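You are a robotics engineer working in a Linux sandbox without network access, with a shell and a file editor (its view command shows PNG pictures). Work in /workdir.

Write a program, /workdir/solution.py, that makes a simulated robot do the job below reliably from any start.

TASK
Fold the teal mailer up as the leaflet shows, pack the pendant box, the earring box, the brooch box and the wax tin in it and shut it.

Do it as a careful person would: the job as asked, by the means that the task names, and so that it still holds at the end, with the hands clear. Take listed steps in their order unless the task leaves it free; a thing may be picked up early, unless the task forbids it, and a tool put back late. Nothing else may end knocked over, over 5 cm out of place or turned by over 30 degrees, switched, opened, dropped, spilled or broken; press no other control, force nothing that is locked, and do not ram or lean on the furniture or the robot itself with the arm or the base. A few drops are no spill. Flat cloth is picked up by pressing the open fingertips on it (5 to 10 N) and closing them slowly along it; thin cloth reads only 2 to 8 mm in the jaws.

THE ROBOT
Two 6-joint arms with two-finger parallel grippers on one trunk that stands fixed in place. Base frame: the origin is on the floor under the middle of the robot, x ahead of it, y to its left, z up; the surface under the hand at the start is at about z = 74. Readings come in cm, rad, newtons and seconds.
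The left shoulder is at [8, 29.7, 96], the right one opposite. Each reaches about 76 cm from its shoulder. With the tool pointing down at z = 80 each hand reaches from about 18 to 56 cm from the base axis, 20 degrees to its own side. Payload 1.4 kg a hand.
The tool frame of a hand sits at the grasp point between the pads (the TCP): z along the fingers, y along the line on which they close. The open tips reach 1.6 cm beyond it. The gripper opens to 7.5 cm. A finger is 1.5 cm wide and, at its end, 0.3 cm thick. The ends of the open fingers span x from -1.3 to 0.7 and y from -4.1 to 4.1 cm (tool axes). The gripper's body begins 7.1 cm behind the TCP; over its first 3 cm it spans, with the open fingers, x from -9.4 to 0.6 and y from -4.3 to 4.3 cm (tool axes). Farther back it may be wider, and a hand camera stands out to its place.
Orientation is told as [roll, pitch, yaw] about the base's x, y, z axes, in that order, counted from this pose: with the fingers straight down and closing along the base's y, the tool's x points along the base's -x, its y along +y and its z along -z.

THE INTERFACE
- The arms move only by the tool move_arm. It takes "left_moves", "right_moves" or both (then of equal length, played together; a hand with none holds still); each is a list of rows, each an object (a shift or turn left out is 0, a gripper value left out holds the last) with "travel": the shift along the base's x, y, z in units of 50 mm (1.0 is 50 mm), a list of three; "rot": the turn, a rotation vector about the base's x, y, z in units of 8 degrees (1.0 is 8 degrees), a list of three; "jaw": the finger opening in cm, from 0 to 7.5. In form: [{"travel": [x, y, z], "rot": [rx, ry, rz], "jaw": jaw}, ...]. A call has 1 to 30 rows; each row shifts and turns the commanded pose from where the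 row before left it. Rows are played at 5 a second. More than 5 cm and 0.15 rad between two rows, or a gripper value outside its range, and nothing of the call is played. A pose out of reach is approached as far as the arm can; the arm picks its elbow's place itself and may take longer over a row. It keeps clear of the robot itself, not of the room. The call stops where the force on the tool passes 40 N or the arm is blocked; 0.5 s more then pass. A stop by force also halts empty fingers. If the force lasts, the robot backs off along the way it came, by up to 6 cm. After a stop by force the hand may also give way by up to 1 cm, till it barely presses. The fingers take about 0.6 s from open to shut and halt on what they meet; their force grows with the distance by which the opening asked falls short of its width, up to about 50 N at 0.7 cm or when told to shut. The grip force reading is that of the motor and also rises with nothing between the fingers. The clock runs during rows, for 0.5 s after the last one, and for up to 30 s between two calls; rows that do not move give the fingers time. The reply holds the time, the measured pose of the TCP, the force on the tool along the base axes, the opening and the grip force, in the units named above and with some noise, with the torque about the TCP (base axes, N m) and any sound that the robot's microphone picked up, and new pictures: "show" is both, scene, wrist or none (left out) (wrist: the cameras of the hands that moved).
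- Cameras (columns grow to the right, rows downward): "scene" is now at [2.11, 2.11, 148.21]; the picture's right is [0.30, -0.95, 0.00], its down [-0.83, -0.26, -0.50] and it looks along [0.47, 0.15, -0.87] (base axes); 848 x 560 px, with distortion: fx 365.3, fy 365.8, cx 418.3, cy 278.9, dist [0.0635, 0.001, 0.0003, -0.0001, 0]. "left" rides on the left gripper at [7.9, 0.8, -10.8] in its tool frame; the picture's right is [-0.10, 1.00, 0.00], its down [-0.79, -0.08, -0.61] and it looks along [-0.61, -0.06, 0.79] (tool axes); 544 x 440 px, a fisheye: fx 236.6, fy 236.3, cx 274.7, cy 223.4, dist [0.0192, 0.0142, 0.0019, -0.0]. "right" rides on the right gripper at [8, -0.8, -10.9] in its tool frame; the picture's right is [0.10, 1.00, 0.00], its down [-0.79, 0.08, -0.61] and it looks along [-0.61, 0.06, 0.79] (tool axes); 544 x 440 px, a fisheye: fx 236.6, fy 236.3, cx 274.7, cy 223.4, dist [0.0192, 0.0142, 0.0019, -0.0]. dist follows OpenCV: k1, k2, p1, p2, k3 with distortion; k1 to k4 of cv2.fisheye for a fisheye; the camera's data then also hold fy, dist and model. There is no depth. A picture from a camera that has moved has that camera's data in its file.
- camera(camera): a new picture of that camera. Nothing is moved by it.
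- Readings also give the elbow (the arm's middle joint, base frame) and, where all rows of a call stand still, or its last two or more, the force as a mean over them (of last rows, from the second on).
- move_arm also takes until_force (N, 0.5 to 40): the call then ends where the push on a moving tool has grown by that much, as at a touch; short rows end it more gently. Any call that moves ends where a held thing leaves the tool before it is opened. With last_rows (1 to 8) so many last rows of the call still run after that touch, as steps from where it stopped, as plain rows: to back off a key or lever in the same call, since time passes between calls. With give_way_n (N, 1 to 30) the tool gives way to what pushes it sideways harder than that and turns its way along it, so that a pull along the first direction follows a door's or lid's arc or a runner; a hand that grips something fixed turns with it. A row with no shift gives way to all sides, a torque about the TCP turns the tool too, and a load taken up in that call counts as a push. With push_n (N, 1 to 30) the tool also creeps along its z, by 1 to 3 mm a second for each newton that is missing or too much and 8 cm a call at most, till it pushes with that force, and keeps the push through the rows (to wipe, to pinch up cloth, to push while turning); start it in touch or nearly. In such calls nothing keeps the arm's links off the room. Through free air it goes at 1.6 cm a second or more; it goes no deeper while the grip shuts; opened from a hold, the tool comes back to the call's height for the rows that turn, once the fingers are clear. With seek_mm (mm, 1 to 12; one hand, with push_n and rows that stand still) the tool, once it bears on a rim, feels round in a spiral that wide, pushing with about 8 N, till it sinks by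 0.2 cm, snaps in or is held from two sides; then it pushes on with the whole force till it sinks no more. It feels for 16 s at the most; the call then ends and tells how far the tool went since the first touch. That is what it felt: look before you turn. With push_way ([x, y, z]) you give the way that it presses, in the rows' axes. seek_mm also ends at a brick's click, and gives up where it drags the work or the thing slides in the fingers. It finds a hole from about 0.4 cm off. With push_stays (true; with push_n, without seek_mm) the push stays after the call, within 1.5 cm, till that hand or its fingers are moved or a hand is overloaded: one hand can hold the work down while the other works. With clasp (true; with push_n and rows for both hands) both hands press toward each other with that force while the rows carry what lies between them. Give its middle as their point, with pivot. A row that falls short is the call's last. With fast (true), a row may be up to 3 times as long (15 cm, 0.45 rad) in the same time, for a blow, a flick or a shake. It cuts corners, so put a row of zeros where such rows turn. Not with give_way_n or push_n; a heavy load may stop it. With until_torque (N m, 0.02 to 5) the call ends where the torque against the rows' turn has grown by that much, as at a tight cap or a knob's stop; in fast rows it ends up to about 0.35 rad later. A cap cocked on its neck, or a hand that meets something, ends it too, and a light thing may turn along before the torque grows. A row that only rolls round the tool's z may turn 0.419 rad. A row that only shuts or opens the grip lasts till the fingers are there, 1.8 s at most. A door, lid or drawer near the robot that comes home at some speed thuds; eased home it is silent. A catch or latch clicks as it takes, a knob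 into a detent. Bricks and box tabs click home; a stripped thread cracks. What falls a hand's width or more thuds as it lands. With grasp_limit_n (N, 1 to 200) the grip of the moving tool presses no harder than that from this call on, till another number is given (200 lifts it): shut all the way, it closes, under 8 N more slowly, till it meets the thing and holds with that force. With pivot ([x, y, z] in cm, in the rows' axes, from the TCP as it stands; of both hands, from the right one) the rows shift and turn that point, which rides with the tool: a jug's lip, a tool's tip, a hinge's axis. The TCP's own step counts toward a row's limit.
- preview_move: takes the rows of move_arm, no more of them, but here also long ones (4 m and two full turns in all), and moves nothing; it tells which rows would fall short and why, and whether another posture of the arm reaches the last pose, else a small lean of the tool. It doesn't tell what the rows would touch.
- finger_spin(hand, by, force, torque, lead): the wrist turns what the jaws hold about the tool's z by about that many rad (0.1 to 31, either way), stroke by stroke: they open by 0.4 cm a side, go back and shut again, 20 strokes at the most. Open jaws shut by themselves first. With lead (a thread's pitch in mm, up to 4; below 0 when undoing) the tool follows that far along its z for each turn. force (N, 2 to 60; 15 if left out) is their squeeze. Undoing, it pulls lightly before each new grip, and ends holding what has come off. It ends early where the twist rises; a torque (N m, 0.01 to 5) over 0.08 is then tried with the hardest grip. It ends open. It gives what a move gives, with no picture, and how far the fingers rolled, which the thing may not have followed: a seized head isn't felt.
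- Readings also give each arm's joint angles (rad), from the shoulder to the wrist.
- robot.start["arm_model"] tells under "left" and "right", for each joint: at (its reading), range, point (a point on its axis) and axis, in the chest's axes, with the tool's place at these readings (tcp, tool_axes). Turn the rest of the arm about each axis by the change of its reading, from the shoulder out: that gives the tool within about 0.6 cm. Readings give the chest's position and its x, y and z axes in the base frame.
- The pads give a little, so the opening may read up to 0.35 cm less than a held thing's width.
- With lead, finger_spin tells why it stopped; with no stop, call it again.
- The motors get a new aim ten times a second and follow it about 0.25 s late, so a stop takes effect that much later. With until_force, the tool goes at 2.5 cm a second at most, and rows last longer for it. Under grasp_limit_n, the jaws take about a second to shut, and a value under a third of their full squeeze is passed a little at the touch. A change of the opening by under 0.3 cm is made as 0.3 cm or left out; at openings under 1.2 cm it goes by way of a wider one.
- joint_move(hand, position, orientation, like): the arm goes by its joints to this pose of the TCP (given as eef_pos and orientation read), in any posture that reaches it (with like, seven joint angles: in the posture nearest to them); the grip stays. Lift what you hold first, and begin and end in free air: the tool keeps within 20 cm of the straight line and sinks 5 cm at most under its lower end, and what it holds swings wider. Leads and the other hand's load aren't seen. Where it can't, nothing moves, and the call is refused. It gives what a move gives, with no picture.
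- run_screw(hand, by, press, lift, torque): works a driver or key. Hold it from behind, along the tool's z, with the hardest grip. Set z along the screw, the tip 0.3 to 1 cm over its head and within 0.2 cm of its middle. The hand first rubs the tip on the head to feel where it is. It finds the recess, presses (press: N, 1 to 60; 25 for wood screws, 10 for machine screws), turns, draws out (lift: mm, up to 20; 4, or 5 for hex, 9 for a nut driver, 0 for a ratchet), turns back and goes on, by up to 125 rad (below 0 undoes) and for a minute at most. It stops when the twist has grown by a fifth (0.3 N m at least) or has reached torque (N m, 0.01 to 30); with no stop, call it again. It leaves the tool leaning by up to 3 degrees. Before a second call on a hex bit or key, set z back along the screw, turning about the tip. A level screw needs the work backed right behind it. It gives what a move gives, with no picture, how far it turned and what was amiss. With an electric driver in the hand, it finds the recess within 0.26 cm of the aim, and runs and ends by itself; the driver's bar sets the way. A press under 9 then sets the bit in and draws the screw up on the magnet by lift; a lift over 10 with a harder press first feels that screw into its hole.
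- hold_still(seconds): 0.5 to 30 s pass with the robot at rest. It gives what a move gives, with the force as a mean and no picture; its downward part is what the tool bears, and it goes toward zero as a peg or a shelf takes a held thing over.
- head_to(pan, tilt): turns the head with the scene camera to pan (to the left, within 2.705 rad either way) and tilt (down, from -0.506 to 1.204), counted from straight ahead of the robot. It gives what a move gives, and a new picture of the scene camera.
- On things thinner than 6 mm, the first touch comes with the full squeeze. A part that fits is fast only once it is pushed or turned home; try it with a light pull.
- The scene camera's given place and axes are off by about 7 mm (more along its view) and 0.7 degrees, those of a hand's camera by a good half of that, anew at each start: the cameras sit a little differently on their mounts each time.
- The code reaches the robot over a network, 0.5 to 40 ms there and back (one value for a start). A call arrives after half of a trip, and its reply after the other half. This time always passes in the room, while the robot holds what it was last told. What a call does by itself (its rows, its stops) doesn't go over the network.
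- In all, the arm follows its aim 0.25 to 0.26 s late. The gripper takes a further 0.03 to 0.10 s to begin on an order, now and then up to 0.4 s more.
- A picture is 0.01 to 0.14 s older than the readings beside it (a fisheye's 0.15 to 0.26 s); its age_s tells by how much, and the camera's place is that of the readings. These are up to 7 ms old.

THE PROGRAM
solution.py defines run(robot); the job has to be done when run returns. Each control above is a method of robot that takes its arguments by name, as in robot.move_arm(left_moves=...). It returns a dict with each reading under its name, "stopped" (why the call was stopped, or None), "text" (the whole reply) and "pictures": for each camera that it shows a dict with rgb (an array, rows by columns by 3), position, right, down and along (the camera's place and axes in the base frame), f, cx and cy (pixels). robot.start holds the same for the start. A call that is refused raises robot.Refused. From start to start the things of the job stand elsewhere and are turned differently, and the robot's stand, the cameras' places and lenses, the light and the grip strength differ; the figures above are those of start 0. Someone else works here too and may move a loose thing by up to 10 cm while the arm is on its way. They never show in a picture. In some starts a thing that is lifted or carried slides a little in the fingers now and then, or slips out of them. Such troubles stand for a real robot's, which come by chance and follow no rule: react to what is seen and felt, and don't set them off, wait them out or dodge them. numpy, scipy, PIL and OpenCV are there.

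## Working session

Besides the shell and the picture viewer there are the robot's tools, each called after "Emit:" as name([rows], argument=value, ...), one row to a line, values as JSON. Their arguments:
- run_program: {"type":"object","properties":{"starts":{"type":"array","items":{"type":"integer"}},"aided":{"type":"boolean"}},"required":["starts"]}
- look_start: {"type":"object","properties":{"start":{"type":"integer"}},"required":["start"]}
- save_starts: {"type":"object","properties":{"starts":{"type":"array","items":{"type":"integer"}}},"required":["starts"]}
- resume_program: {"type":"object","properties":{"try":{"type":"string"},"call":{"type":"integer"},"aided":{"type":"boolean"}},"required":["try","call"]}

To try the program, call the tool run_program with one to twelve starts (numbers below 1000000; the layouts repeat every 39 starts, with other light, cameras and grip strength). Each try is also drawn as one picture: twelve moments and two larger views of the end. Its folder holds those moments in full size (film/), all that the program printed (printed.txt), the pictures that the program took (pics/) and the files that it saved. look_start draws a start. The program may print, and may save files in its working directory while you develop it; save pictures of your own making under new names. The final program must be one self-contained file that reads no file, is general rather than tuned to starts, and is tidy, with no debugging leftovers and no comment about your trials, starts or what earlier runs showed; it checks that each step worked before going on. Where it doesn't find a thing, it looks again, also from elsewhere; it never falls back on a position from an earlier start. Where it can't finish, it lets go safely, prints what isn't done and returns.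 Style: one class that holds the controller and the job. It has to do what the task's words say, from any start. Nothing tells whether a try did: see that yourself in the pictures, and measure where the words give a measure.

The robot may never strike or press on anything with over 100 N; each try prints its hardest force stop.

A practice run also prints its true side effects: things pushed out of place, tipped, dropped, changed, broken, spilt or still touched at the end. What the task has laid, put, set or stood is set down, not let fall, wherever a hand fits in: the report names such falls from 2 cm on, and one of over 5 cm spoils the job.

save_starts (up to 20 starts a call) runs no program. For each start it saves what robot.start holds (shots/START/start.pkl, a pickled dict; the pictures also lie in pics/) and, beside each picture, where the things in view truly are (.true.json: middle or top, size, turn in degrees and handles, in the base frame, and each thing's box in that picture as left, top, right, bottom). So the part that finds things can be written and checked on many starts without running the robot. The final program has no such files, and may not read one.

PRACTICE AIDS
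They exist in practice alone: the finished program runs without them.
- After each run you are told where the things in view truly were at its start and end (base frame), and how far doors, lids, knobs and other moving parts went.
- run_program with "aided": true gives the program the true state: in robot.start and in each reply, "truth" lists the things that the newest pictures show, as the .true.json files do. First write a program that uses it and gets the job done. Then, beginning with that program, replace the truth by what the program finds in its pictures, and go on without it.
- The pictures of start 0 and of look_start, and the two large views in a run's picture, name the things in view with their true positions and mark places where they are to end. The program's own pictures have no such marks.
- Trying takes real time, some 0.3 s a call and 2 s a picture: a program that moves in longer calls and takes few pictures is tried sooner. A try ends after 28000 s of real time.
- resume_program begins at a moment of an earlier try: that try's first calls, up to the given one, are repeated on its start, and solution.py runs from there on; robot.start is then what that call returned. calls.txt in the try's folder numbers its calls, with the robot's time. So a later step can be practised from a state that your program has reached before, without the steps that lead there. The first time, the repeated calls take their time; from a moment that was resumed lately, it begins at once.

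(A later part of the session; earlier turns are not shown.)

Emit:
run_program(starts=[205,209,244,224,229,233,199,232], aided=true)

```text
start 205: the program ran to its end; ended at 1336 s after 780 calls; force stops 0; side effects: none; picture: runs/126_start205/film.png
truly, at the start (base frame, cm): teal mailer middle [33.6, 9.9, 74.1], turned 158.0 degrees; pendant box middle [53.7, 29.0, 74.9], turned -126.0 degrees; teal mailer inside top [33.4, 9.5, 74.3], turned 158.0 degrees; earring box middle [46.3, -23.8, 74.9], turned 99.0 degrees; brooch box middle [48.8, -12.9, 74.9], turned 111.0 degrees; wax tin middle [44.8, 27.1, 74.8], turned 160.0 degrees; teal mailer lid middle [27.8, -4.4, 74.1], turned to -0.0 degrees (shut 90.0, open 0.0); teal mailer tuck flap middle [25.1, -11.2, 74.1], turned to -0.0 degrees (shut 90.0, open 0.0); teal mailer back wall middle [30.7, 2.7, 74.1], turned to -0.0 degrees (shut 90.0, open 0.0); teal mailer right lid wing middle [18.9, -0.9, 74.1], turned to 0.0 degrees (shut 90.0, open 0.0); teal mailer left lid wing middle [36.7, -8.1, 74.1], turned to 0.0 degrees (shut 90.0, open 0.0); teal mailer right back ear middle [20.8, 6.8, 74.1], turned to 0.0 degrees (shut 90.0, open 0.0); teal mailer left back ear middle [40.7, -1.2, 74.1], turned to 0.0 degrees (shut 90.0, open 0.0); teal mailer right outer wall middle [22.9, 14.2, 74.1], turned to -0.0 degrees (shut 90.0, open 0.0); teal mailer left outer wall middle [44.2, 5.6, 74.1], turned to -0.0 degrees (shut 90.0, open 0.0); teal mailer right wall top middle [20.1, 15.3, 74.1], turned to -0.0 degrees (shut 90.0, open 0.0)
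truly, at the end (base frame, cm): teal mailer left wall top middle [41.4, 8.3, 79.4], turned to 93.4 degrees (shut 90.0, open 0.0); teal mailer right wall top middle [41.4, -8.7, 79.4], turned to 91.9 degrees (shut 90.0, open 0.0); teal mailer left outer wall middle [41.4, 8.7, 76.8], turned to 89.5 degrees (shut 90.0, open 0.0); teal mailer right outer wall middle [41.4, -9.0, 76.8], turned to 89.5 degrees (shut 90.0, open 0.0); teal mailer left inner wall middle [41.4, 7.9, 76.8], turned to 85.8 degrees (shut 90.0, open 0.0); teal mailer left lid wing middle [41.4, 7.5, 77.3], turned to 88.8 degrees (shut 90.0, open 0.0); teal mailer right inner wall middle [41.4, -8.3, 76.9], turned to 87.3 degrees (shut 90.0, open 0.0); teal mailer right lid wing middle [41.4, -7.9, 77.3], turned to 88.8 degrees (shut 90.0, open 0.0); teal mailer front wall middle [36.2, -0.2, 76.8], turned to 89.1 degrees (shut 90.0, open 0.0); teal mailer tuck flap middle [36.5, -0.2, 76.7], turned to 88.2 degrees (shut 90.0, open 0.0); teal mailer lid middle [41.4, -0.2, 79.2], turned to 91.3 degrees (shut 90.0, open 0.0); teal mailer back wall middle [46.5, -0.2, 76.8], turned to 91.4 degrees (shut 90.0, open 0.0)
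truly, parts that move: teal mailer lid turns from 90 (shut) to 0 (open) degrees: -0 at the start, -2 to 91.3 on the way, 91.3 at the end; teal mailer tuck flap turns from 90 (shut) to 0 (open) degrees: -0 at the start, -1.6 to 137.7 on the way, 88.2 at the end; teal mailer back wall turns from 90 (shut) to 0 (open) degrees: -0 at the start, -0.1 to 91.5 on the way, 91.4 at the end; teal mailer right lid wing turns from 90 (shut) to 0 (open) degrees: 0 at the start, 0 to 143.2 on the way, 88.8 at the end; teal mailer left lid wing turns from 90 (shut) to 0 (open) degrees: 0 at the start, 0 to 144 on the way, 88.8 at the end; teal mailer right back ear turns from 90 (shut) to 0 (open) degrees: 0 at the start, -7 to 136.4 on the way, 89.4 at the end; teal mailer left back ear turns from 90 (shut) to 0 (open) degrees: 0 at the start, -1.1 to 136.7 on the way, 89.4 at the end; teal mailer right outer wall turns from 90 (shut) to 0 (open) degrees: -0 at the start, -0.1 to 90.5 on the way, 89.5 at the end
The mailer is folded, packed and shut.

start 209: the program ran to its end; ended at 1223 s after 745 calls; force stops 0; side effects: none; picture: runs/126_start209/film.png
truly, at the start (base frame, cm): teal mailer middle [34.8, 2.5, 74.1], turned -80.0 degrees; pendant box middle [47.0, 28.4, 74.9], turned 131.0 degrees; teal mailer inside top [35.2, 2.6, 74.3], turned -80.0 degrees; earring box middle [37.7, -24.8, 74.9], turned -14.0 degrees; brooch box middle [46.9, -18.5, 74.9], turned -90.0 degrees; wax tin middle [55.0, 23.8, 74.8], turned -82.0 degrees; teal mailer right front ear middle [29.2, -9.4, 74.1], turned to -0.0 degrees (shut 90.0, open 0.0); teal mailer front wall middle [27.2, 1.1, 74.1], turned to 0.0 degrees (shut 90.0, open 0.0); teal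 mailer right outer wall middle [36.9, -8.8, 74.1], turned to -0.0 degrees (shut 90.0, open 0.0); teal mailer right wall top middle [37.4, -11.8, 74.1], turned to -0.0 degrees (shut 90.0, open 0.0); teal mailer right inner wall middle [38.0, -14.6, 74.1], turned to -0.0 degrees (shut 90.0, open 0.0); teal mailer right back ear middle [44.3, -6.7, 74.1], turned to 0.0 degrees (shut 90.0, open 0.0); teal mailer left front ear middle [25.3, 11.7, 74.1], turned to -0.0 degrees (shut 90.0, open 0.0); teal mailer back wall middle [42.5, 3.9, 74.1], turned to -0.0 degrees (shut 90.0, open 0.0); teal mailer left outer wall middle [32.7, 13.8, 74.1], turned to -0.0 degrees (shut 90.0, open 0.0); teal mailer left wall top middle [32.2, 16.7, 74.1], turned to -0.0 degrees (shut 90.0, open 0.0)
truly, at the end (base frame, cm): teal mailer left wall top middle [42.0, 9.1, 79.4], turned to 92.8 degrees (shut 90.0, open 0.0); teal mailer left outer wall middle [42.0, 9.5, 76.8], turned to 89.5 degrees (shut 90.0, open 0.0); teal mailer left inner wall middle [42.1, 8.8, 76.8], turned to 86.5 degrees (shut 90.0, open 0.0); teal mailer left lid wing middle [42.1, 8.4, 77.3], turned to 88.8 degrees (shut 90.0, open 0.0); teal mailer right wall top middle [42.9, -7.9, 79.4], turned to 92.5 degrees (shut 90.0, open 0.0); teal mailer right outer wall middle [42.9, -8.2, 76.8], turned to 89.5 degrees (shut 90.0, open 0.0); teal mailer right inner wall middle [42.8, -7.5, 76.9], turned to 86.7 degrees (shut 90.0, open 0.0); teal mailer right lid wing middle [42.9, -7.1, 77.3], turned to 88.8 degrees (shut 90.0, open 0.0); teal mailer front wall middle [37.3, 0.4, 76.8], turned to 89.1 degrees (shut 90.0, open 0.0); teal mailer lid middle [42.5, 0.6, 79.2], turned to 91.3 degrees (shut 90.0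, open 0.0); teal mailer back wall middle [47.5, 0.9, 76.8], turned to 91.4 degrees (shut 90.0, open 0.0)
truly, parts that move: teal mailer right front ear turns from 90 (shut) to 0 (open) degrees: -0 at the start, -20.2 to 138.6 on the way, 89.4 at the end; teal mailer front wall turns from 90 (shut) to 0 (open) degrees: 0 at the start, -0.1 to 143.5 on the way, 89.1 at the end; teal mailer right outer wall turns from 90 (shut) to 0 (open) degrees: -0 at the start, -0 to 90.5 on the way, 89.5 at the end; teal mailer right wall top turns from 90 (shut) to 0 (open) degrees: -0 at the start, -0 to 102.9 on the way, 92.5 at the end; teal mailer right inner wall turns from 90 (shut) to 0 (open) degrees: -0 at the start, -0.4 to 112.1 on the way, 86.7 at the end; teal mailer right back ear turns from 90 (shut) to 0 (open) degrees: 0 at the start, -7.2 to 139 on the way, 89.4 at the end; teal mailer left front ear turns from 90 (shut) to 0 (open) degrees: -0 at the start, -20.2 to 138.9 on the way, 89.4 at the end; teal mailer back wall turns from 90 (shut) to 0 (open) degrees: -0 at the start, -0.1 to 91.5 on the way, 91.4 at the end
While trying to lay the things ready: a move was cut short (stopped in row 6 (right hand): the held thing left the tool; the commanded pose is now the measured one).
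The mailer is folded, packed and shut.

start 244: the program ran to its end; ended at 1455 s after 871 calls; force stops 0; side effects: mailer lid is still touched; mailer flap is still touched; picture: runs/126_start244/film.png
truly, at the start (base frame, cm): teal mailer middle [33.6, 9.9, 74.1], turned 158.0 degrees; pendant box middle [53.7, 29.0, 74.9], turned -126.0 degrees; teal mailer inside top [33.4, 9.5, 74.3], turned 158.0 degrees; earring box middle [46.3, -23.9, 74.9], turned 99.0 degrees; brooch box middle [48.8, -12.9, 74.9], turned 111.0 degrees; wax tin middle [44.8, 27.0, 74.8], turned 160.0 degrees; teal mailer left lid wing middle [36.7, -8.1, 74.1], turned to 0.0 degrees (shut 90.0, open 0.0); teal mailer lid middle [27.8, -4.4, 74.1], turned to -0.0 degrees (shut 90.0, open 0.0); teal mailer tuck flap middle [25.1, -11.2, 74.1], turned to -0.0 degrees (shut 90.0, open 0.0); teal mailer left back ear middle [40.7, -1.2, 74.1], turned to 0.0 degrees (shut 90.0, open 0.0); teal mailer back wall middle [30.7, 2.6, 74.1], turned to -0.0 degrees (shut 90.0, open 0.0); teal mailer right lid wing middle [18.9, -0.9, 74.1], turned to 0.0 degrees (shut 90.0, open 0.0); teal mailer right front ear middle [26.5, 21.0, 74.1], turned to -0.0 degrees (shut 90.0, open 0.0); teal mailer left outer wall middle [44.3, 5.6, 74.1], turned to -0.0 degrees (shut 90.0, open 0.0); teal mailer right back ear middle [20.8, 6.8, 74.1], turned to 0.0 degrees (shut 90.0, open 0.0); teal mailer right outer wall middle [22.9, 14.2, 74.1], turned to -0.0 degrees (shut 90.0, open 0.0)
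truly, at the end (base frame, cm): teal mailer middle [26.2, 28.9, 83.8], turned 1.0 degrees; pendant box middle [25.2, 32.0, 84.7], turned 1.0 degrees; teal mailer inside top [26.2, 29.3, 83.9], turned 1.0 degrees; earring box middle [29.9, 32.3, 82.1], turned -179.0 degrees; brooch box middle [28.3, 28.4, 84.1], turned -179.0 degrees; wax tin middle [32.0, 28.7, 81.9], turned -100.0 degrees; teal mailer tuck flap middle [32.5, 33.7, 95.6], turned to 103.9 degrees (shut 90.0, open 0.0); teal mailer lid middle [30.3, 35.7, 91.6], turned to 12.6 degrees (shut 90.0, open 0.0); teal mailer left lid wing middle [23.0, 33.8, 95.8], turned to 66.8 degrees (shut 90.0, open 0.0); teal mailer back wall middle [26.7, 34.6, 85.0], turned to 87.7 degrees (shut 90.0, open 0.0); teal mailer right lid wing middle [37.4, 33.9, 88.0], turned to 83.8 degrees (shut 90.0, open 0.0); teal mailer left inner wall middle [18.8, 29.9, 93.0], turned to 67.2 degrees (shut 90.0, open 0.0); teal mailer left back ear middle [19.2, 32.4, 89.6], turned to 81.0 degrees (shut 90.0, open 0.0); teal mailer front wall middle [28.0, 24.5, 87.1], turned to 90.3 degrees (shut 90.0, open 0.0); teal mailer left front ear middle [20.0, 26.5, 90.7], turned to 84.6 degrees (shut 90.0, open 0.0); teal mailer right wall top middle [36.1, 30.2, 84.3], turned to 91.8 degrees (shut 90.0, open 0.0)
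truly, parts that move: teal mailer left lid wing turns from 90 (shut) to 0 (open) degrees: 0 at the start, 0 to 141.5 on the way, 66.8 at the end; teal mailer lid turns from 90 (shut) to 0 (open) degrees: -0 at the start, -4.8 to 47.8 on the way, 12.6 at the end; teal mailer tuck flap turns from 90 (shut) to 0 (open) degrees: -0 at the start, -2 to 172 on the way, 103.9 at the end; teal mailer left back ear turns from 90 (shut) to 0 (open) degrees: 0 at the start, -7.2 to 139.4 on the way, 81 at the end; teal mailer back wall turns from 90 (shut) to 0 (open) degrees: -0 at the start, -0.1 to 91.5 on the way, 87.7 at the end; teal mailer right lid wing turns from 90 (shut) to 0 (open) degrees: 0 at the start, 0 to 146 on the way, 83.8 at the end; teal mailer right front ear turns from 90 (shut) to 0 (open) degrees: -0 at the start, -14 to 138.5 on the way, 89.4 at the end; teal mailer left outer wall turns from 90 (shut) to 0 (open) degrees: -0 at the start, -0 to 90.5 on the way, 40.9 at the end
Not done: shut the lid, and all that follows it (the mailer cannot be made out).

start 224: the program ran to its end; ended at 1312 s after 765 calls; force stops 0; side effects: none; picture: runs/126_start224/film.png
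truly, at the start (base frame, cm): teal mailer middle [47.6, -3.8, 74.1], turned 153.0 degrees; pendant box middle [39.8, 19.0, 74.9], turned 129.0 degrees; teal mailer inside top [47.5, -4.2, 74.3], turned 153.0 degrees; earring box middle [47.1, -34.8, 74.9], turned 102.0 degrees; brooch box middle [58.4, -26.7, 74.9], turned -151.0 degrees; wax tin middle [62.2, 14.4, 74.8], turned -52.0 degrees; teal mailer right inner wall middle [32.1, 4.0, 74.1], turned to -0.0 degrees (shut 90.0, open 0.0); teal mailer right wall top middle [34.7, 2.7, 74.1], turned to -0.0 degrees (shut 90.0, open 0.0); teal mailer right outer wall middle [37.4, 1.4, 74.1], turned to -0.0 degrees (shut 90.0, open 0.0); teal mailer right front ear middle [41.5, 7.9, 74.1], turned to -0.0 degrees (shut 90.0, open 0.0); teal mailer right back ear middle [34.6, -5.8, 74.1], turned to 0.0 degrees (shut 90.0, open 0.0); teal mailer right lid wing middle [32.1, -13.3, 74.1], turned to 0.0 degrees (shut 90.0, open 0.0); teal mailer tuck flap middle [37.4, -24.1, 74.1], turned to -0.0 degrees (shut 90.0, open 0.0); teal mailer lid middle [40.7, -17.6, 74.1], turned to -0.0 degrees (shut 90.0, open 0.0); teal mailer front wall middle [51.1, 3.1, 74.1], turned to 0.0 degrees (shut 90.0, open 0.0); teal mailer back wall middle [44.1, -10.8, 74.1], turned to -0.0 degrees (shut 90.0, open 0.0)
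truly, at the end (base frame, cm): teal mailer left wall top middle [41.4, 10.2, 79.4], turned to 93.1 degrees (shut 90.0, open 0.0); teal mailer right wall top middle [42.2, -6.8, 79.4], turned to 92.6 degrees (shut 90.0, open 0.0); teal mailer left outer wall middle [41.4, 10.5, 76.8], turned to 89.5 degrees (shut 90.0, open 0.0); teal mailer left inner wall middle [41.4, 9.8, 76.8], turned to 86.1 degrees (shut 90.0, open 0.0); teal mailer left lid wing middle [41.5, 9.4, 77.3], turned to 88.8 degrees (shut 90.0, open 0.0); teal mailer right outer wall middle [42.2, -7.1, 76.8], turned to 89.5 degrees (shut 90.0, open 0.0); teal mailer right inner wall middle [42.1, -6.4, 76.8], turned to 86.6 degrees (shut 90.0, open 0.0); teal mailer right lid wing middle [42.2, -6.0, 77.3], turned to 88.8 degrees (shut 90.0, open 0.0); teal mailer front wall middle [36.6, 1.5, 76.8], turned to 89.1 degrees (shut 90.0, open 0.0); teal mailer lid middle [41.8, 1.7, 79.2], turned to 91.3 degrees (shut 90.0, open 0.0); teal mailer back wall middle [46.9, 1.9, 76.8], turned to 91.4 degrees (shut 90.0, open 0.0)
truly, parts that move: teal mailer right inner wall turns from 90 (shut) to 0 (open) degrees: -0 at the start, -0.7 to 110.7 on the way, 86.6 at the end; teal mailer right wall top turns from 90 (shut) to 0 (open) degrees: -0 at the start, -0 to 101.8 on the way, 92.6 at the end; teal mailer right outer wall turns from 90 (shut) to 0 (open) degrees: -0 at the start, -0 to 90.5 on the way, 89.5 at the end; teal mailer right front ear turns from 90 (shut) to 0 (open) degrees: -0 at the start, -15.8 to 140.9 on the way, 89.4 at the end; teal mailer right back ear turns from 90 (shut) to 0 (open) degrees: 0 at the start, -8.2 to 141 on the way, 89.4 at the end; teal mailer right lid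 wing turns from 90 (shut) to 0 (open) degrees: 0 at the start, 0 to 142.8 on the way, 88.8 at the end; teal mailer tuck flap turns from 90 (shut) to 0 (open) degrees: -0 at the start, -2.4 to 142 on the way, 88.3 at the end; teal mailer lid turns from 90 (shut) to 0 (open) degrees: -0 at the start, -4.5 to 91.3 on the way, 91.3 at the end
While trying to lay the things ready: the jaws missed the wax tin.
The mailer is folded, packed and shut.

start 229: the program ran to its end; ended at 1334 s after 778 calls; force stops 0; side effects: none; picture: runs/126_start229/film.png
truly, at the start (base frame, cm): teal mailer middle [51.0, -19.0, 74.1], turned 46.0 degrees; pendant box middle [58.0, 4.2, 74.9], turned -121.0 degrees; teal mailer inside top [50.7, -18.7, 74.3], turned 46.0 degrees; earring box middle [69.3, -38.7, 74.9], turned 33.0 degrees; brooch box middle [73.9, -16.8, 74.9], turned 121.0 degrees; wax tin middle [45.9, 11.7, 74.8], turned 162.0 degrees; teal mailer left back ear middle [38.0, -21.4, 74.1], turned to 0.0 degrees (shut 90.0, open 0.0); teal mailer left lid wing middle [33.2, -15.1, 74.1], turned to 0.0 degrees (shut 90.0, open 0.0); teal mailer left wall top middle [40.9, -29.4, 74.1], turned to -0.0 degrees (shut 90.0, open 0.0); teal mailer left inner wall middle [38.9, -31.5, 74.1], turned to 0.0 degrees (shut 90.0, open 0.0); teal mailer left outer wall middle [43.0, -27.2, 74.1], turned to -0.0 degrees (shut 90.0, open 0.0); teal mailer back wall middle [45.4, -13.5, 74.1], turned to -0.0 degrees (shut 90.0, open 0.0); teal mailer lid middle [39.9, -8.2, 74.1], turned to -0.0 degrees (shut 90.0, open 0.0); teal mailer tuck flap middle [34.6, -3.2, 74.1], turned to -0.0 degrees (shut 90.0, open 0.0); teal mailer left front ear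 middle [49.1, -32.0, 74.1], turned to -0.0 degrees (shut 90.0, open 0.0); teal mailer front wall middle [56.6, -24.4, 74.1], turned to 0.0 degrees (shut 90.0, open 0.0)
truly, at the end (base frame, cm): teal mailer left wall top middle [41.6, 9.7, 79.4], turned to 92.0 degrees (shut 90.0, open 0.0); teal mailer left outer wall middle [41.6, 10.0, 76.8], turned to 89.5 degrees (shut 90.0, open 0.0); teal mailer right wall top middle [41.1, -7.3, 79.4], turned to 92.8 degrees (shut 90.0, open 0.0); teal mailer left inner wall middle [41.6, 9.3, 76.9], turned to 87.2 degrees (shut 90.0, open 0.0); teal mailer left lid wing middle [41.7, 8.9, 77.3], turned to 88.8 degrees (shut 90.0, open 0.0); teal mailer right outer wall middle [41.1, -7.7, 76.8], turned to 89.5 degrees (shut 90.0, open 0.0); teal mailer right inner wall middle [41.1, -7.0, 76.8], turned to 86.4 degrees (shut 90.0, open 0.0); teal mailer right lid wing middle [41.2, -6.6, 77.3], turned to 88.8 degrees (shut 90.0, open 0.0); teal mailer front wall middle [36.2, 1.3, 76.8], turned to 89.1 degrees (shut 90.0, open 0.0); teal mailer lid middle [41.4, 1.2, 79.2], turned to 91.2 degrees (shut 90.0, open 0.0); teal mailer back wall middle [46.5, 1.0, 76.8], turned to 91.4 degrees (shut 90.0, open 0.0)
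truly, parts that move: teal mailer left back ear turns from 90 (shut) to 0 (open) degrees: 0 at the start, -1.3 to 137.6 on the way, 89.4 at the end; teal mailer left lid wing turns from 90 (shut) to 0 (open) degrees: 0 at the start, 0 to 143.5 on the way, 88.8 at the end; teal mailer left wall top turns from 90 (shut) to 0 (open) degrees: -0 at the start, -0 to 98.1 on the way, 92 at the end; teal mailer left inner wall turns from 90 (shut) to 0 (open) degrees: 0 at the start, 0 to 111.5 on the way, 87.2 at the end; teal mailer left outer wall turns from 90 (shut) to 0 (open) degrees: -0 at the start, -0.1 to 90.5 on the way, 89.5 at the end; teal mailer back wall turns from 90 (shut) to 0 (open) degrees: -0 at the start, -0.1 to 91.5 on the way, 91.4 at the end; teal mailer lid turns from 90 (shut) to 0 (open) degrees: -0 at the start, -4.5 to 91.3 on the way, 91.2 at the end; teal mailer tuck flap turns from 90 (shut) to 0 (open) degrees: -0 at the start, -1.5 to 134.8 on the way, 88.3 at the end
The mailer is folded, packed and shut.

start 233: the program ran to its end; ended at 1253 s after 745 calls; force stops 0; side effects: none; picture: runs/126_start233/film.png
truly, at the start (base frame, cm): teal mailer middle [44.2, -2.7, 74.1], turned 12.0 degrees; pendant box middle [39.7, 29.5, 74.9], turned -30.0 degrees; teal mailer inside top [44.1, -2.3, 74.3], turned 12.0 degrees; earring box middle [31.6, -19.0, 74.9], turned -125.0 degrees; brooch box middle [47.7, -27.2, 74.9], turned -112.0 degrees; wax tin middle [51.2, 27.8, 74.8], turned -132.0 degrees; teal mailer left front ear middle [35.3, -12.5, 74.1], turned to -0.0 degrees (shut 90.0, open 0.0); teal mailer front wall middle [45.8, -10.3, 74.1], turned to 0.0 degrees (shut 90.0, open 0.0);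 teal mailer left outer wall middle [32.9, -5.2, 74.1], turned to -0.0 degrees (shut 90.0, open 0.0); teal mailer left wall top middle [30.0, -5.8, 74.1], turned to -0.0 degrees (shut 90.0, open 0.0); teal mailer left inner wall middle [27.2, -6.4, 74.1], turned to -0.0 degrees (shut 90.0, open 0.0); teal mailer left lid wing middle [31.5, 10.4, 74.1], turned to 0.0 degrees (shut 90.0, open 0.0); teal mailer tuck flap middle [39.3, 19.5, 74.1], turned to -0.0 degrees (shut 90.0, open 0.0); teal mailer lid middle [40.9, 12.4, 74.1], turned to -0.0 degrees (shut 90.0, open 0.0); teal mailer left back ear middle [32.0, 2.5, 74.1], turned to 0.0 degrees (shut 90.0, open 0.0); teal mailer back wall middle [42.5, 4.9, 74.1], turned to -0.0 degrees (shut 90.0, open 0.0)
truly, at the end (base frame, cm): teal mailer left wall top middle [41.8, 9.8, 79.4], turned to 92.6 degrees (shut 90.0, open 0.0); teal mailer left outer wall middle [41.8, 10.1, 76.8], turned to 89.5 degrees (shut 90.0, open 0.0); teal mailer right wall top middle [42.8, -7.2, 79.4], turned to 93.3 degrees (shut 90.0, open 0.0); teal mailer left inner wall middle [41.9, 9.4, 76.8], turned to 86.6 degrees (shut 90.0, open 0.0); teal mailer left lid wing middle [41.9, 9.0, 77.3], turned to 88.8 degrees (shut 90.0, open 0.0); teal mailer right outer wall middle [42.8, -7.5, 76.8], turned to 89.5 degrees (shut 90.0, open 0.0); teal mailer right inner wall middle [42.8, -6.8, 76.8], turned to 85.9 degrees (shut 90.0, open 0.0); teal mailer right lid wing middle [42.8, -6.4, 77.3], turned to 88.8 degrees (shut 90.0, open 0.0); teal mailer front wall middle [37.1, 1.0, 76.8], turned to 89.1 degrees (shut 90.0, open 0.0); teal mailer tuck flap middle [37.4, 1.0, 76.7], turned to 88.2 degrees (shut 90.0, open 0.0); teal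 mailer lid middle [42.3, 1.3, 79.2], turned to 91.3 degrees (shut 90.0, open 0.0); teal mailer back wall middle [47.4, 1.6, 76.8], turned to 91.4 degrees (shut 90.0, open 0.0)
truly, parts that move: teal mailer left front ear turns from 90 (shut) to 0 (open) degrees: -0 at the start, -16.8 to 138.6 on the way, 89.4 at the end; teal mailer front wall turns from 90 (shut) to 0 (open) degrees: 0 at the start, -0.1 to 142.3 on the way, 89.1 at the end; teal mailer left outer wall turns from 90 (shut) to 0 (open) degrees: -0 at the start, -0 to 90.4 on the way, 89.5 at the end; teal mailer left wall top turns from 90 (shut) to 0 (open) degrees: -0 at the start, -0 to 102.7 on the way, 92.6 at the end; teal mailer left inner wall turns from 90 (shut) to 0 (open) degrees: -0 at the start, -0.1 to 109.7 on the way, 86.6 at the end; teal mailer left lid wing turns from 90 (shut) to 0 (open) degrees: 0 at the start, 0 to 145.2 on the way, 88.8 at the end; teal mailer tuck flap turns from 90 (shut) to 0 (open) degrees: -0 at the start, -1.6 to 140.8 on the way, 88.2 at the end; teal mailer lid turns from 90 (shut) to 0 (open) degrees: -0 at the start, -1.9 to 91.3 on the way, 91.3 at the end
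While trying to pack the earring box: the jaws missed the earring box.
The mailer is folded, packed and shut.

start 199: the program ran to its end; ended at 1234 s after 762 calls; force stops 0; side effects: none; picture: runs/126_start199/film.png
truly, at the start (base frame, cm): teal mailer middle [49.4, -5.5, 74.1], turned -91.0 degrees; pendant box middle [57.4, 17.2, 74.9], turned -144.0 degrees; teal mailer inside top [49.8, -5.5, 74.3], turned -91.0 degrees; earring box middle [68.7, -24.7, 74.9], turned 102.0 degrees; brooch box middle [45.2, -30.4, 74.9], turned -18.0 degrees; wax tin middle [72.1, 9.7, 74.8], turned -78.0 degrees; teal mailer right front ear middle [41.6, -16.1, 74.1], turned to -0.0 degrees (shut 90.0, open 0.0); teal mailer right inner wall middle [49.1, -22.9, 74.1], turned to -0.0 degrees (shut 90.0, open 0.0); teal mailer right wall top middle [49.2, -20.0, 74.1], turned to -0.0 degrees (shut 90.0, open 0.0); teal mailer right outer wall middle [49.2, -17.0, 74.1], turned to -0.0 degrees (shut 90.0, open 0.0); teal mailer front wall middle [41.6, -5.4, 74.1], turned to 0.0 degrees (shut 90.0, open 0.0); teal mailer right back ear middle [56.9, -16.4, 74.1], turned to 0.0 degrees (shut 90.0, open 0.0); teal mailer back wall middle [57.2, -5.7, 74.1], turned to -0.0 degrees (shut 90.0, open 0.0); teal mailer left front ear middle [41.9, 5.3, 74.1], turned to -0.0 degrees (shut 90.0, open 0.0); teal mailer right lid wing middle [64.8, -15.4, 74.1], turned to 0.0 degrees (shut 90.0, open 0.0); teal mailer left outer wall middle [49.6, 6.0, 74.1], turned to -0.0 degrees (shut 90.0, open 0.0)
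truly, at the end (base frame, cm): teal mailer left wall top middle [42.2, 8.5, 79.4], turned to 91.8 degrees (shut 90.0, open 0.0); teal mailer right wall top middle [42.4, -8.6, 79.4], turned to 93.7 degrees (shut 90.0, open 0.0); teal mailer left outer wall middle [42.2, 8.8, 76.8], turned to 89.5 degrees (shut 90.0, open 0.0); teal mailer right outer wall middle [42.4, -8.9, 76.8], turned to 89.5 degrees (shut 90.0, open 0.0); teal mailer left inner wall middle [42.2, 8.1, 76.9], turned to 87.4 degrees (shut 90.0, open 0.0); teal mailer left lid wing middle [42.3, 7.7, 77.3], turned to 88.8 degrees (shut 90.0, open 0.0); teal mailer right inner wall middle [42.4, -8.2, 76.8], turned to 85.6 degrees (shut 90.0, open 0.0); teal mailer right lid wing middle [42.4, -7.8, 77.3], turned to 88.8 degrees (shut 90.0, open 0.0); teal mailer front wall middle [37.1, -0.1, 76.8], turned to 89.1 degrees (shut 90.0, open 0.0); teal mailer lid middle [42.3, -0.1, 79.2], turned to 91.2 degrees (shut 90.0, open 0.0); teal mailer back wall middle [47.4, 0.0, 76.8], turned to 91.4 degrees (shut 90.0, open 0.0)
truly, parts that move: teal mailer right front ear turns from 90 (shut) to 0 (open) degrees: -0 at the start, -18.1 to 141.3 on the way, 89.4 at the end; teal mailer right inner wall turns from 90 (shut) to 0 (open) degrees: -0 at the start, -2.9 to 110.7 on the way, 85.6 at the end; teal mailer right wall top turns from 90 (shut) to 0 (open) degrees: -0 at the start, -0 to 108 on the way, 93.7 at the end; teal mailer right outer wall turns from 90 (shut) to 0 (open) degrees: -0 at the start, -0 to 90.5 on the way, 89.5 at the end; teal mailer front wall turns from 90 (shut) to 0 (open) degrees: 0 at the start, 0 to 142.8 on the way, 89.1 at the end; teal mailer right back ear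 turns from 90 (shut) to 0 (open) degrees: 0 at the start, -7.6 to 137.5 on the way, 89.4 at the end; teal mailer back wall turns from 90 (shut) to 0 (open) degrees: -0 at the start, -0.1 to 91.5 on the way, 91.4 at the end; teal mailer left front ear turns from 90 (shut) to 0 (open) degrees: -0 at the start, -18.1 to 137.7 on the way, 89.4 at the end
The mailer is folded, packed and shut.

start 232: the program ran to its end; ended at 1369 s after 842 calls; force stops 0; side effects: none; picture: runs/126_start232/film.png
truly, at the start (base frame, cm): teal mailer middle [45.2, -6.9, 74.1], turned -86.0 degrees; pendant box middle [57.3, 14.4, 74.9], turned -49.0 degrees; teal mailer inside top [45.6, -6.9, 74.3], turned -86.0 degrees; earring box middle [58.7, -24.8, 74.9], turned -165.0 degrees; brooch box middle [52.9, -34.9, 74.9], turned 22.0 degrees; wax tin middle [72.7, 15.1, 74.8], turned -33.0 degrees; teal mailer right front ear middle [38.2, -18.1, 74.1], turned to -0.0 degrees (shut 90.0, open 0.0); teal mailer right outer wall middle [45.9, -18.4, 74.1], turned to -0.0 degrees (shut 90.0, open 0.0); teal mailer front wall middle [37.4, -7.4, 74.1], turned to 0.0 degrees (shut 90.0, open 0.0); teal mailer right wall top middle [46.1, -21.4, 74.1], turned to -0.0 degrees (shut 90.0, open 0.0); teal mailer right inner wall middle [46.3, -24.2, 74.1], turned to -0.0 degrees (shut 90.0, open 0.0); teal mailer right back ear middle [53.5, -17.1, 74.1], turned to 0.0 degrees (shut 90.0, open 0.0); teal mailer back wall middle [53.0, -6.4, 74.1], turned to -0.0 degrees (shut 90.0, open 0.0); teal mailer left front ear middle [36.8, 3.3, 74.1], turned to -0.0 degrees (shut 90.0, open 0.0); teal mailer left outer wall middle [44.4, 4.6, 74.1], turned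 to -0.0 degrees (shut 90.0, open 0.0); teal mailer right lid wing middle [61.3, -15.5, 74.1], turned to 0.0 degrees (shut 90.0, open 0.0)
truly, at the end (base frame, cm): teal mailer left wall top middle [42.1, 11.3, 79.4], turned to 91.4 degrees (shut 90.0, open 0.0); teal mailer left outer wall middle [42.1, 11.6, 76.8], turned to 89.5 degrees (shut 90.0, open 0.0); teal mailer left inner wall middle [42.1, 10.9, 76.9], turned to 87.8 degrees (shut 90.0, open 0.0); teal mailer left lid wing middle [42.1, 10.5, 77.3], turned to 88.8 degrees (shut 90.0, open 0.0); teal mailer right wall top middle [42.0, -5.8, 79.4], turned to 94.1 degrees (shut 90.0, open 0.0); teal mailer right outer wall middle [41.9, -6.1, 76.8], turned to 89.5 degrees (shut 90.0, open 0.0); teal mailer right inner wall middle [42.0, -5.4, 76.8], turned to 85.1 degrees (shut 90.0, open 0.0); teal mailer right lid wing middle [42.0, -5.0, 77.3], turned to 88.8 degrees (shut 90.0, open 0.0); teal mailer front wall middle [36.8, 2.8, 76.8], turned to 89.1 degrees (shut 90.0, open 0.0); teal mailer lid middle [42.0, 2.7, 79.2], turned to 91.3 degrees (shut 90.0, open 0.0); teal mailer back wall middle [47.1, 2.7, 76.8], turned to 91.4 degrees (shut 90.0, open 0.0)
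truly, parts that move: teal mailer right front ear turns from 90 (shut) to 0 (open) degrees: -0 at the start, -14.6 to 143.6 on the way, 89.4 at the end; teal mailer right outer wall turns from 90 (shut) to 0 (open) degrees: -0 at the start, -0 to 90.5 on the way, 89.5 at the end; teal mailer front wall turns from 90 (shut) to 0 (open) degrees: 0 at the start, 0 to 141.7 on the way, 89.1 at the end; teal mailer right wall top turns from 90 (shut) to 0 (open) degrees: -0 at the start, -0 to 109.5 on the way, 94.1 at the end; teal mailer right inner wall turns from 90 (shut) to 0 (open) degrees: -0 at the start, -2.8 to 109.4 on the way, 85.1 at the end; teal mailer right back ear turns from 90 (shut) to 0 (open) degrees: 0 at the start, -7.1 to 146.3 on the way, 89.4 at the end; teal mailer back wall turns from 90 (shut) to 0 (open) degrees: -0 at the start, -0.1 to 91.5 on the way, 91.4 at the end; teal mailer left front ear turns from 90 (shut) to 0 (open) degrees: -0 at the start, -14.6 to 136.7 on the way, 89.4 at the end
While trying to pack the pendant box: the jaws missed the pendant box.
The mailer is folded, packed and shut.
```

```bash
cd /workdir/dev; r=../runs/126_start244; cut -c1-170 $r/log.txt | grep -v wrist | sed 's/ | BAD.*| fit/ fit/' | tail -16; grep -A70 -E "^[0-9]+ shut the lid$" $r/trace.txt | cut -c1-170
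```

```text
33 pack the earring box
   [662] t1163 P[43.   0.4 -2.6] err [ 0.4  0.3 -0.9] |  fit 0.000 cpu 4
34 pack the brooch box
   [678] t1192 P[42.8  0.9 -4.2] err [ 0.4  0.3 -0.8] | Louter=47 | BAD LbackE 90/84, Louter 91/47, Ltop 90/58, Rtop 98/93, Linner 90/63, pend [ 1.2 -0.2 -6.2], earr [ 0.
35 draw the mailer into place #2
   [687] t1210 P[42.9 -0.1 -1.8] err [ 0.5  0.3 -1.1] |  | BAD LbackE 90/84, Louter 91/47, Ltop 90/58, Rtop 98/93, Linner 90/63, pend [ 1.1 -0.1 -6.3], earr [ 0.6  0.1 -9
36 pack the wax tin
   [703] t1240 P[42.8 -0.1 -1.7] err [ 0.4  0.3 -0.9] |  | BAD LbackE 90/84, Louter 91/47, Ltop 90/58, Rtop 98/93, Linner 90/63, pend [ 1.1 -0.1 -5.7], earr [ 0.4  0.2 -9
37 fold the left wing in
   [741] t1281 P[42.9  0.1 -2.6] err [ 0.3  0.2 -0.6] | Lwing=82 fit 0.000 cpu 2
38 fold the right wing in
   [779] t1322 P[42.9  0.1 -2.9] err [ 0.3  0.3 -0.6] | Louter=41 Ltop=65 Linner=56 Rwing=84 | BAD LfrontE 90/84, LbackE 90/84, Louter 91/41, Ltop 90/65, Rtop 98/92, Linn
39 bend the tuck flap
   [804] t1362 P[42.9  0.2 -3. ] err [ 0.4  0.4 -0.6] | tuck=46? Linner=59 | BAD LfrontE 90/84, LbackE 90/84, Louter 91/41, Ltop 90/63, Rtop 98/92, Linner 90/59, Lwing 89
40 shut the lid
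  [823] close_lid stopped in row 5 (left hand): the held thing left the tool; the commanded pose is now the measured one [1.2, -0.4, 4.2] [0.1, 0.0, 1.5]
40 shut the lid
 806 travel r -2.8,6.5,7.4 e-0.1,0.0,0.1 g3.0/0 F-2,-0,0 
 808 bear r -2.8,6.7,5.8 e-0.0,0.2,-0.3 g3.0/0 F-1,0,6 
 810 bear r -3.1,6.7,5.4 e-0.3,0.2,-0.6 g3.0/0 F2,-1,18 
 812 travel l 4.6,1.7,20.1 e-0.2,0.1,0.0 g3.4/0 F5,-3,2 o -3.1,6.7,5.5 F1,-0,18 
 814 close_ l 4.8,1.5,17.7 e0.0,-0.1,0.1 g3.4/0 F0,-2,2 o -3.1,6.7,5.5 F1,0,18 tuck=51.1
 816 close_ l 4.6,1.5,16.6 e-0.2,-0.0,0.0 g3.4/0 F-4,1,1 o -3.1,6.7,5.5 F1,0,19 back=90.2 lid=5.3 tuck=57.8 Linner=59.9
 818 close_ l 4.1,1.6,15.6 e-0.7,0.0,0.0 g3.4/0 F-4,3,5 o -3.1,6.7,5.5 F2,-1,17 lid=7.1 tuck=80.6
 820 close_ l 3.8,1.6,14.7 e-1.0,0.1,0.1 g3.4/1 F-1,1,8 o -3.1,6.7,5.5 F1,0,18 lid=9.7 tuck=105.3
 822 close_ l 3.7,1.6,13.5 e-1.1,0.1,-0.1 g3.4/0 F-0,-0,4 o -3.1,6.7,5.5 F0,-2,18 lid=1.8 tuck=123.2
  [823] close_lid stopped in row 5 (left hand): the held thing left the tool; the commanded pose is now the measured one [1.2, -0.4, 4.2] [0.1, 0.0, 1.5]
 825 close_ l 3.5,1.6,13.3 e-0.3,-0.0,-0.3 g2.0/3 F2,-0,4 o -3.3,6.6,5.3 F3,-2,22 lid=4.7 tuck=140.5
 826 close_ l 3.5,1.6,13.3 e-0.3,-0.0,-0.3 g2.0/3 F2,-0,4 o -3.3,6.6,5.3 F3,-2,22 
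 829 close_ l 2.2,1.5,13.1 e0.0,-0.1,-0.2 g2.0/2 F3,-1,3 lid=12.2 LbackE=86.8
 831 close_ l 1.2,1.4,12.8 e0.9,-0.2,0.6 g2.0/3 F3,-2,5 lid=17.7 tuck=147.0 Linner=69.1
 833 close_ l 0.7,1.2,12.9 e2.1,-0.4,2.1 g2.0/6 F4,0,8 tuck=159.3 Linner=77.9
 835 close_ l 0.2,1.2,13.0 e2.6,-0.4,3.8 g2.1/8 F5,2,12 lid=19.7 tuck=169.7 LfrontE=86.5 Linner=83.6 43.4 -0.2 -3.0
 837 close_ l -0.3,1.1,13.0 e2.6,-0.5,4.7 g2.2/17 F3,4,14 front=90.1 tuck=172.0 Linner=96.9
 839 close_ l -0.7,1.0,13.0 e2.4,-0.6,5.7 g2.5/36 F-2,8,22 lid=21.9 LfrontE=89.2 LbackE=88.7 Linner=101.7
 841 close_ l -0.7,0.8,12.1 e2.9,-0.8,4.9 g2.5/21 F1,3,16 Linner=92.5 Lwing=79.9 41.5 -0.5 1.0
 843 close_ l -0.7,0.4,11.4 e3.5,-1.2,4.1 g2.7/6 F1,2,13 tuck=164.1 Ltop=42.9 Linner=82.3
 845 close_ l -3.6,1.0,8.1 e0.9,-0.5,0.5 g3.1/2 F-0,2,4 lid=16.5 tuck=142.9 LfrontE=86.0 LbackE=86.8 Linner=74.8 Lwing=77.8 37.8 0.0 -2.0
 847 close_ l -4.5,1.1,7.8 e0.9,-0.5,0.6 g5.0/1 F-1,-0,10 tuck=111.5
 849 close_ l -3.9,1.2,7.7 e1.7,-0.4,1.2 g5.0/1 F-6,4,20 lid=19.3
 851 close_ l -2.6,1.1,7.2 e3.1,-0.5,1.8 g5.0/3 F-3,7,26 tuck=121.5
 853 close_ l -2.5,1.2,6.9 e3.2,-0.4,1.9 g5.0/5 F-2,6,31 tuck=123.2
```

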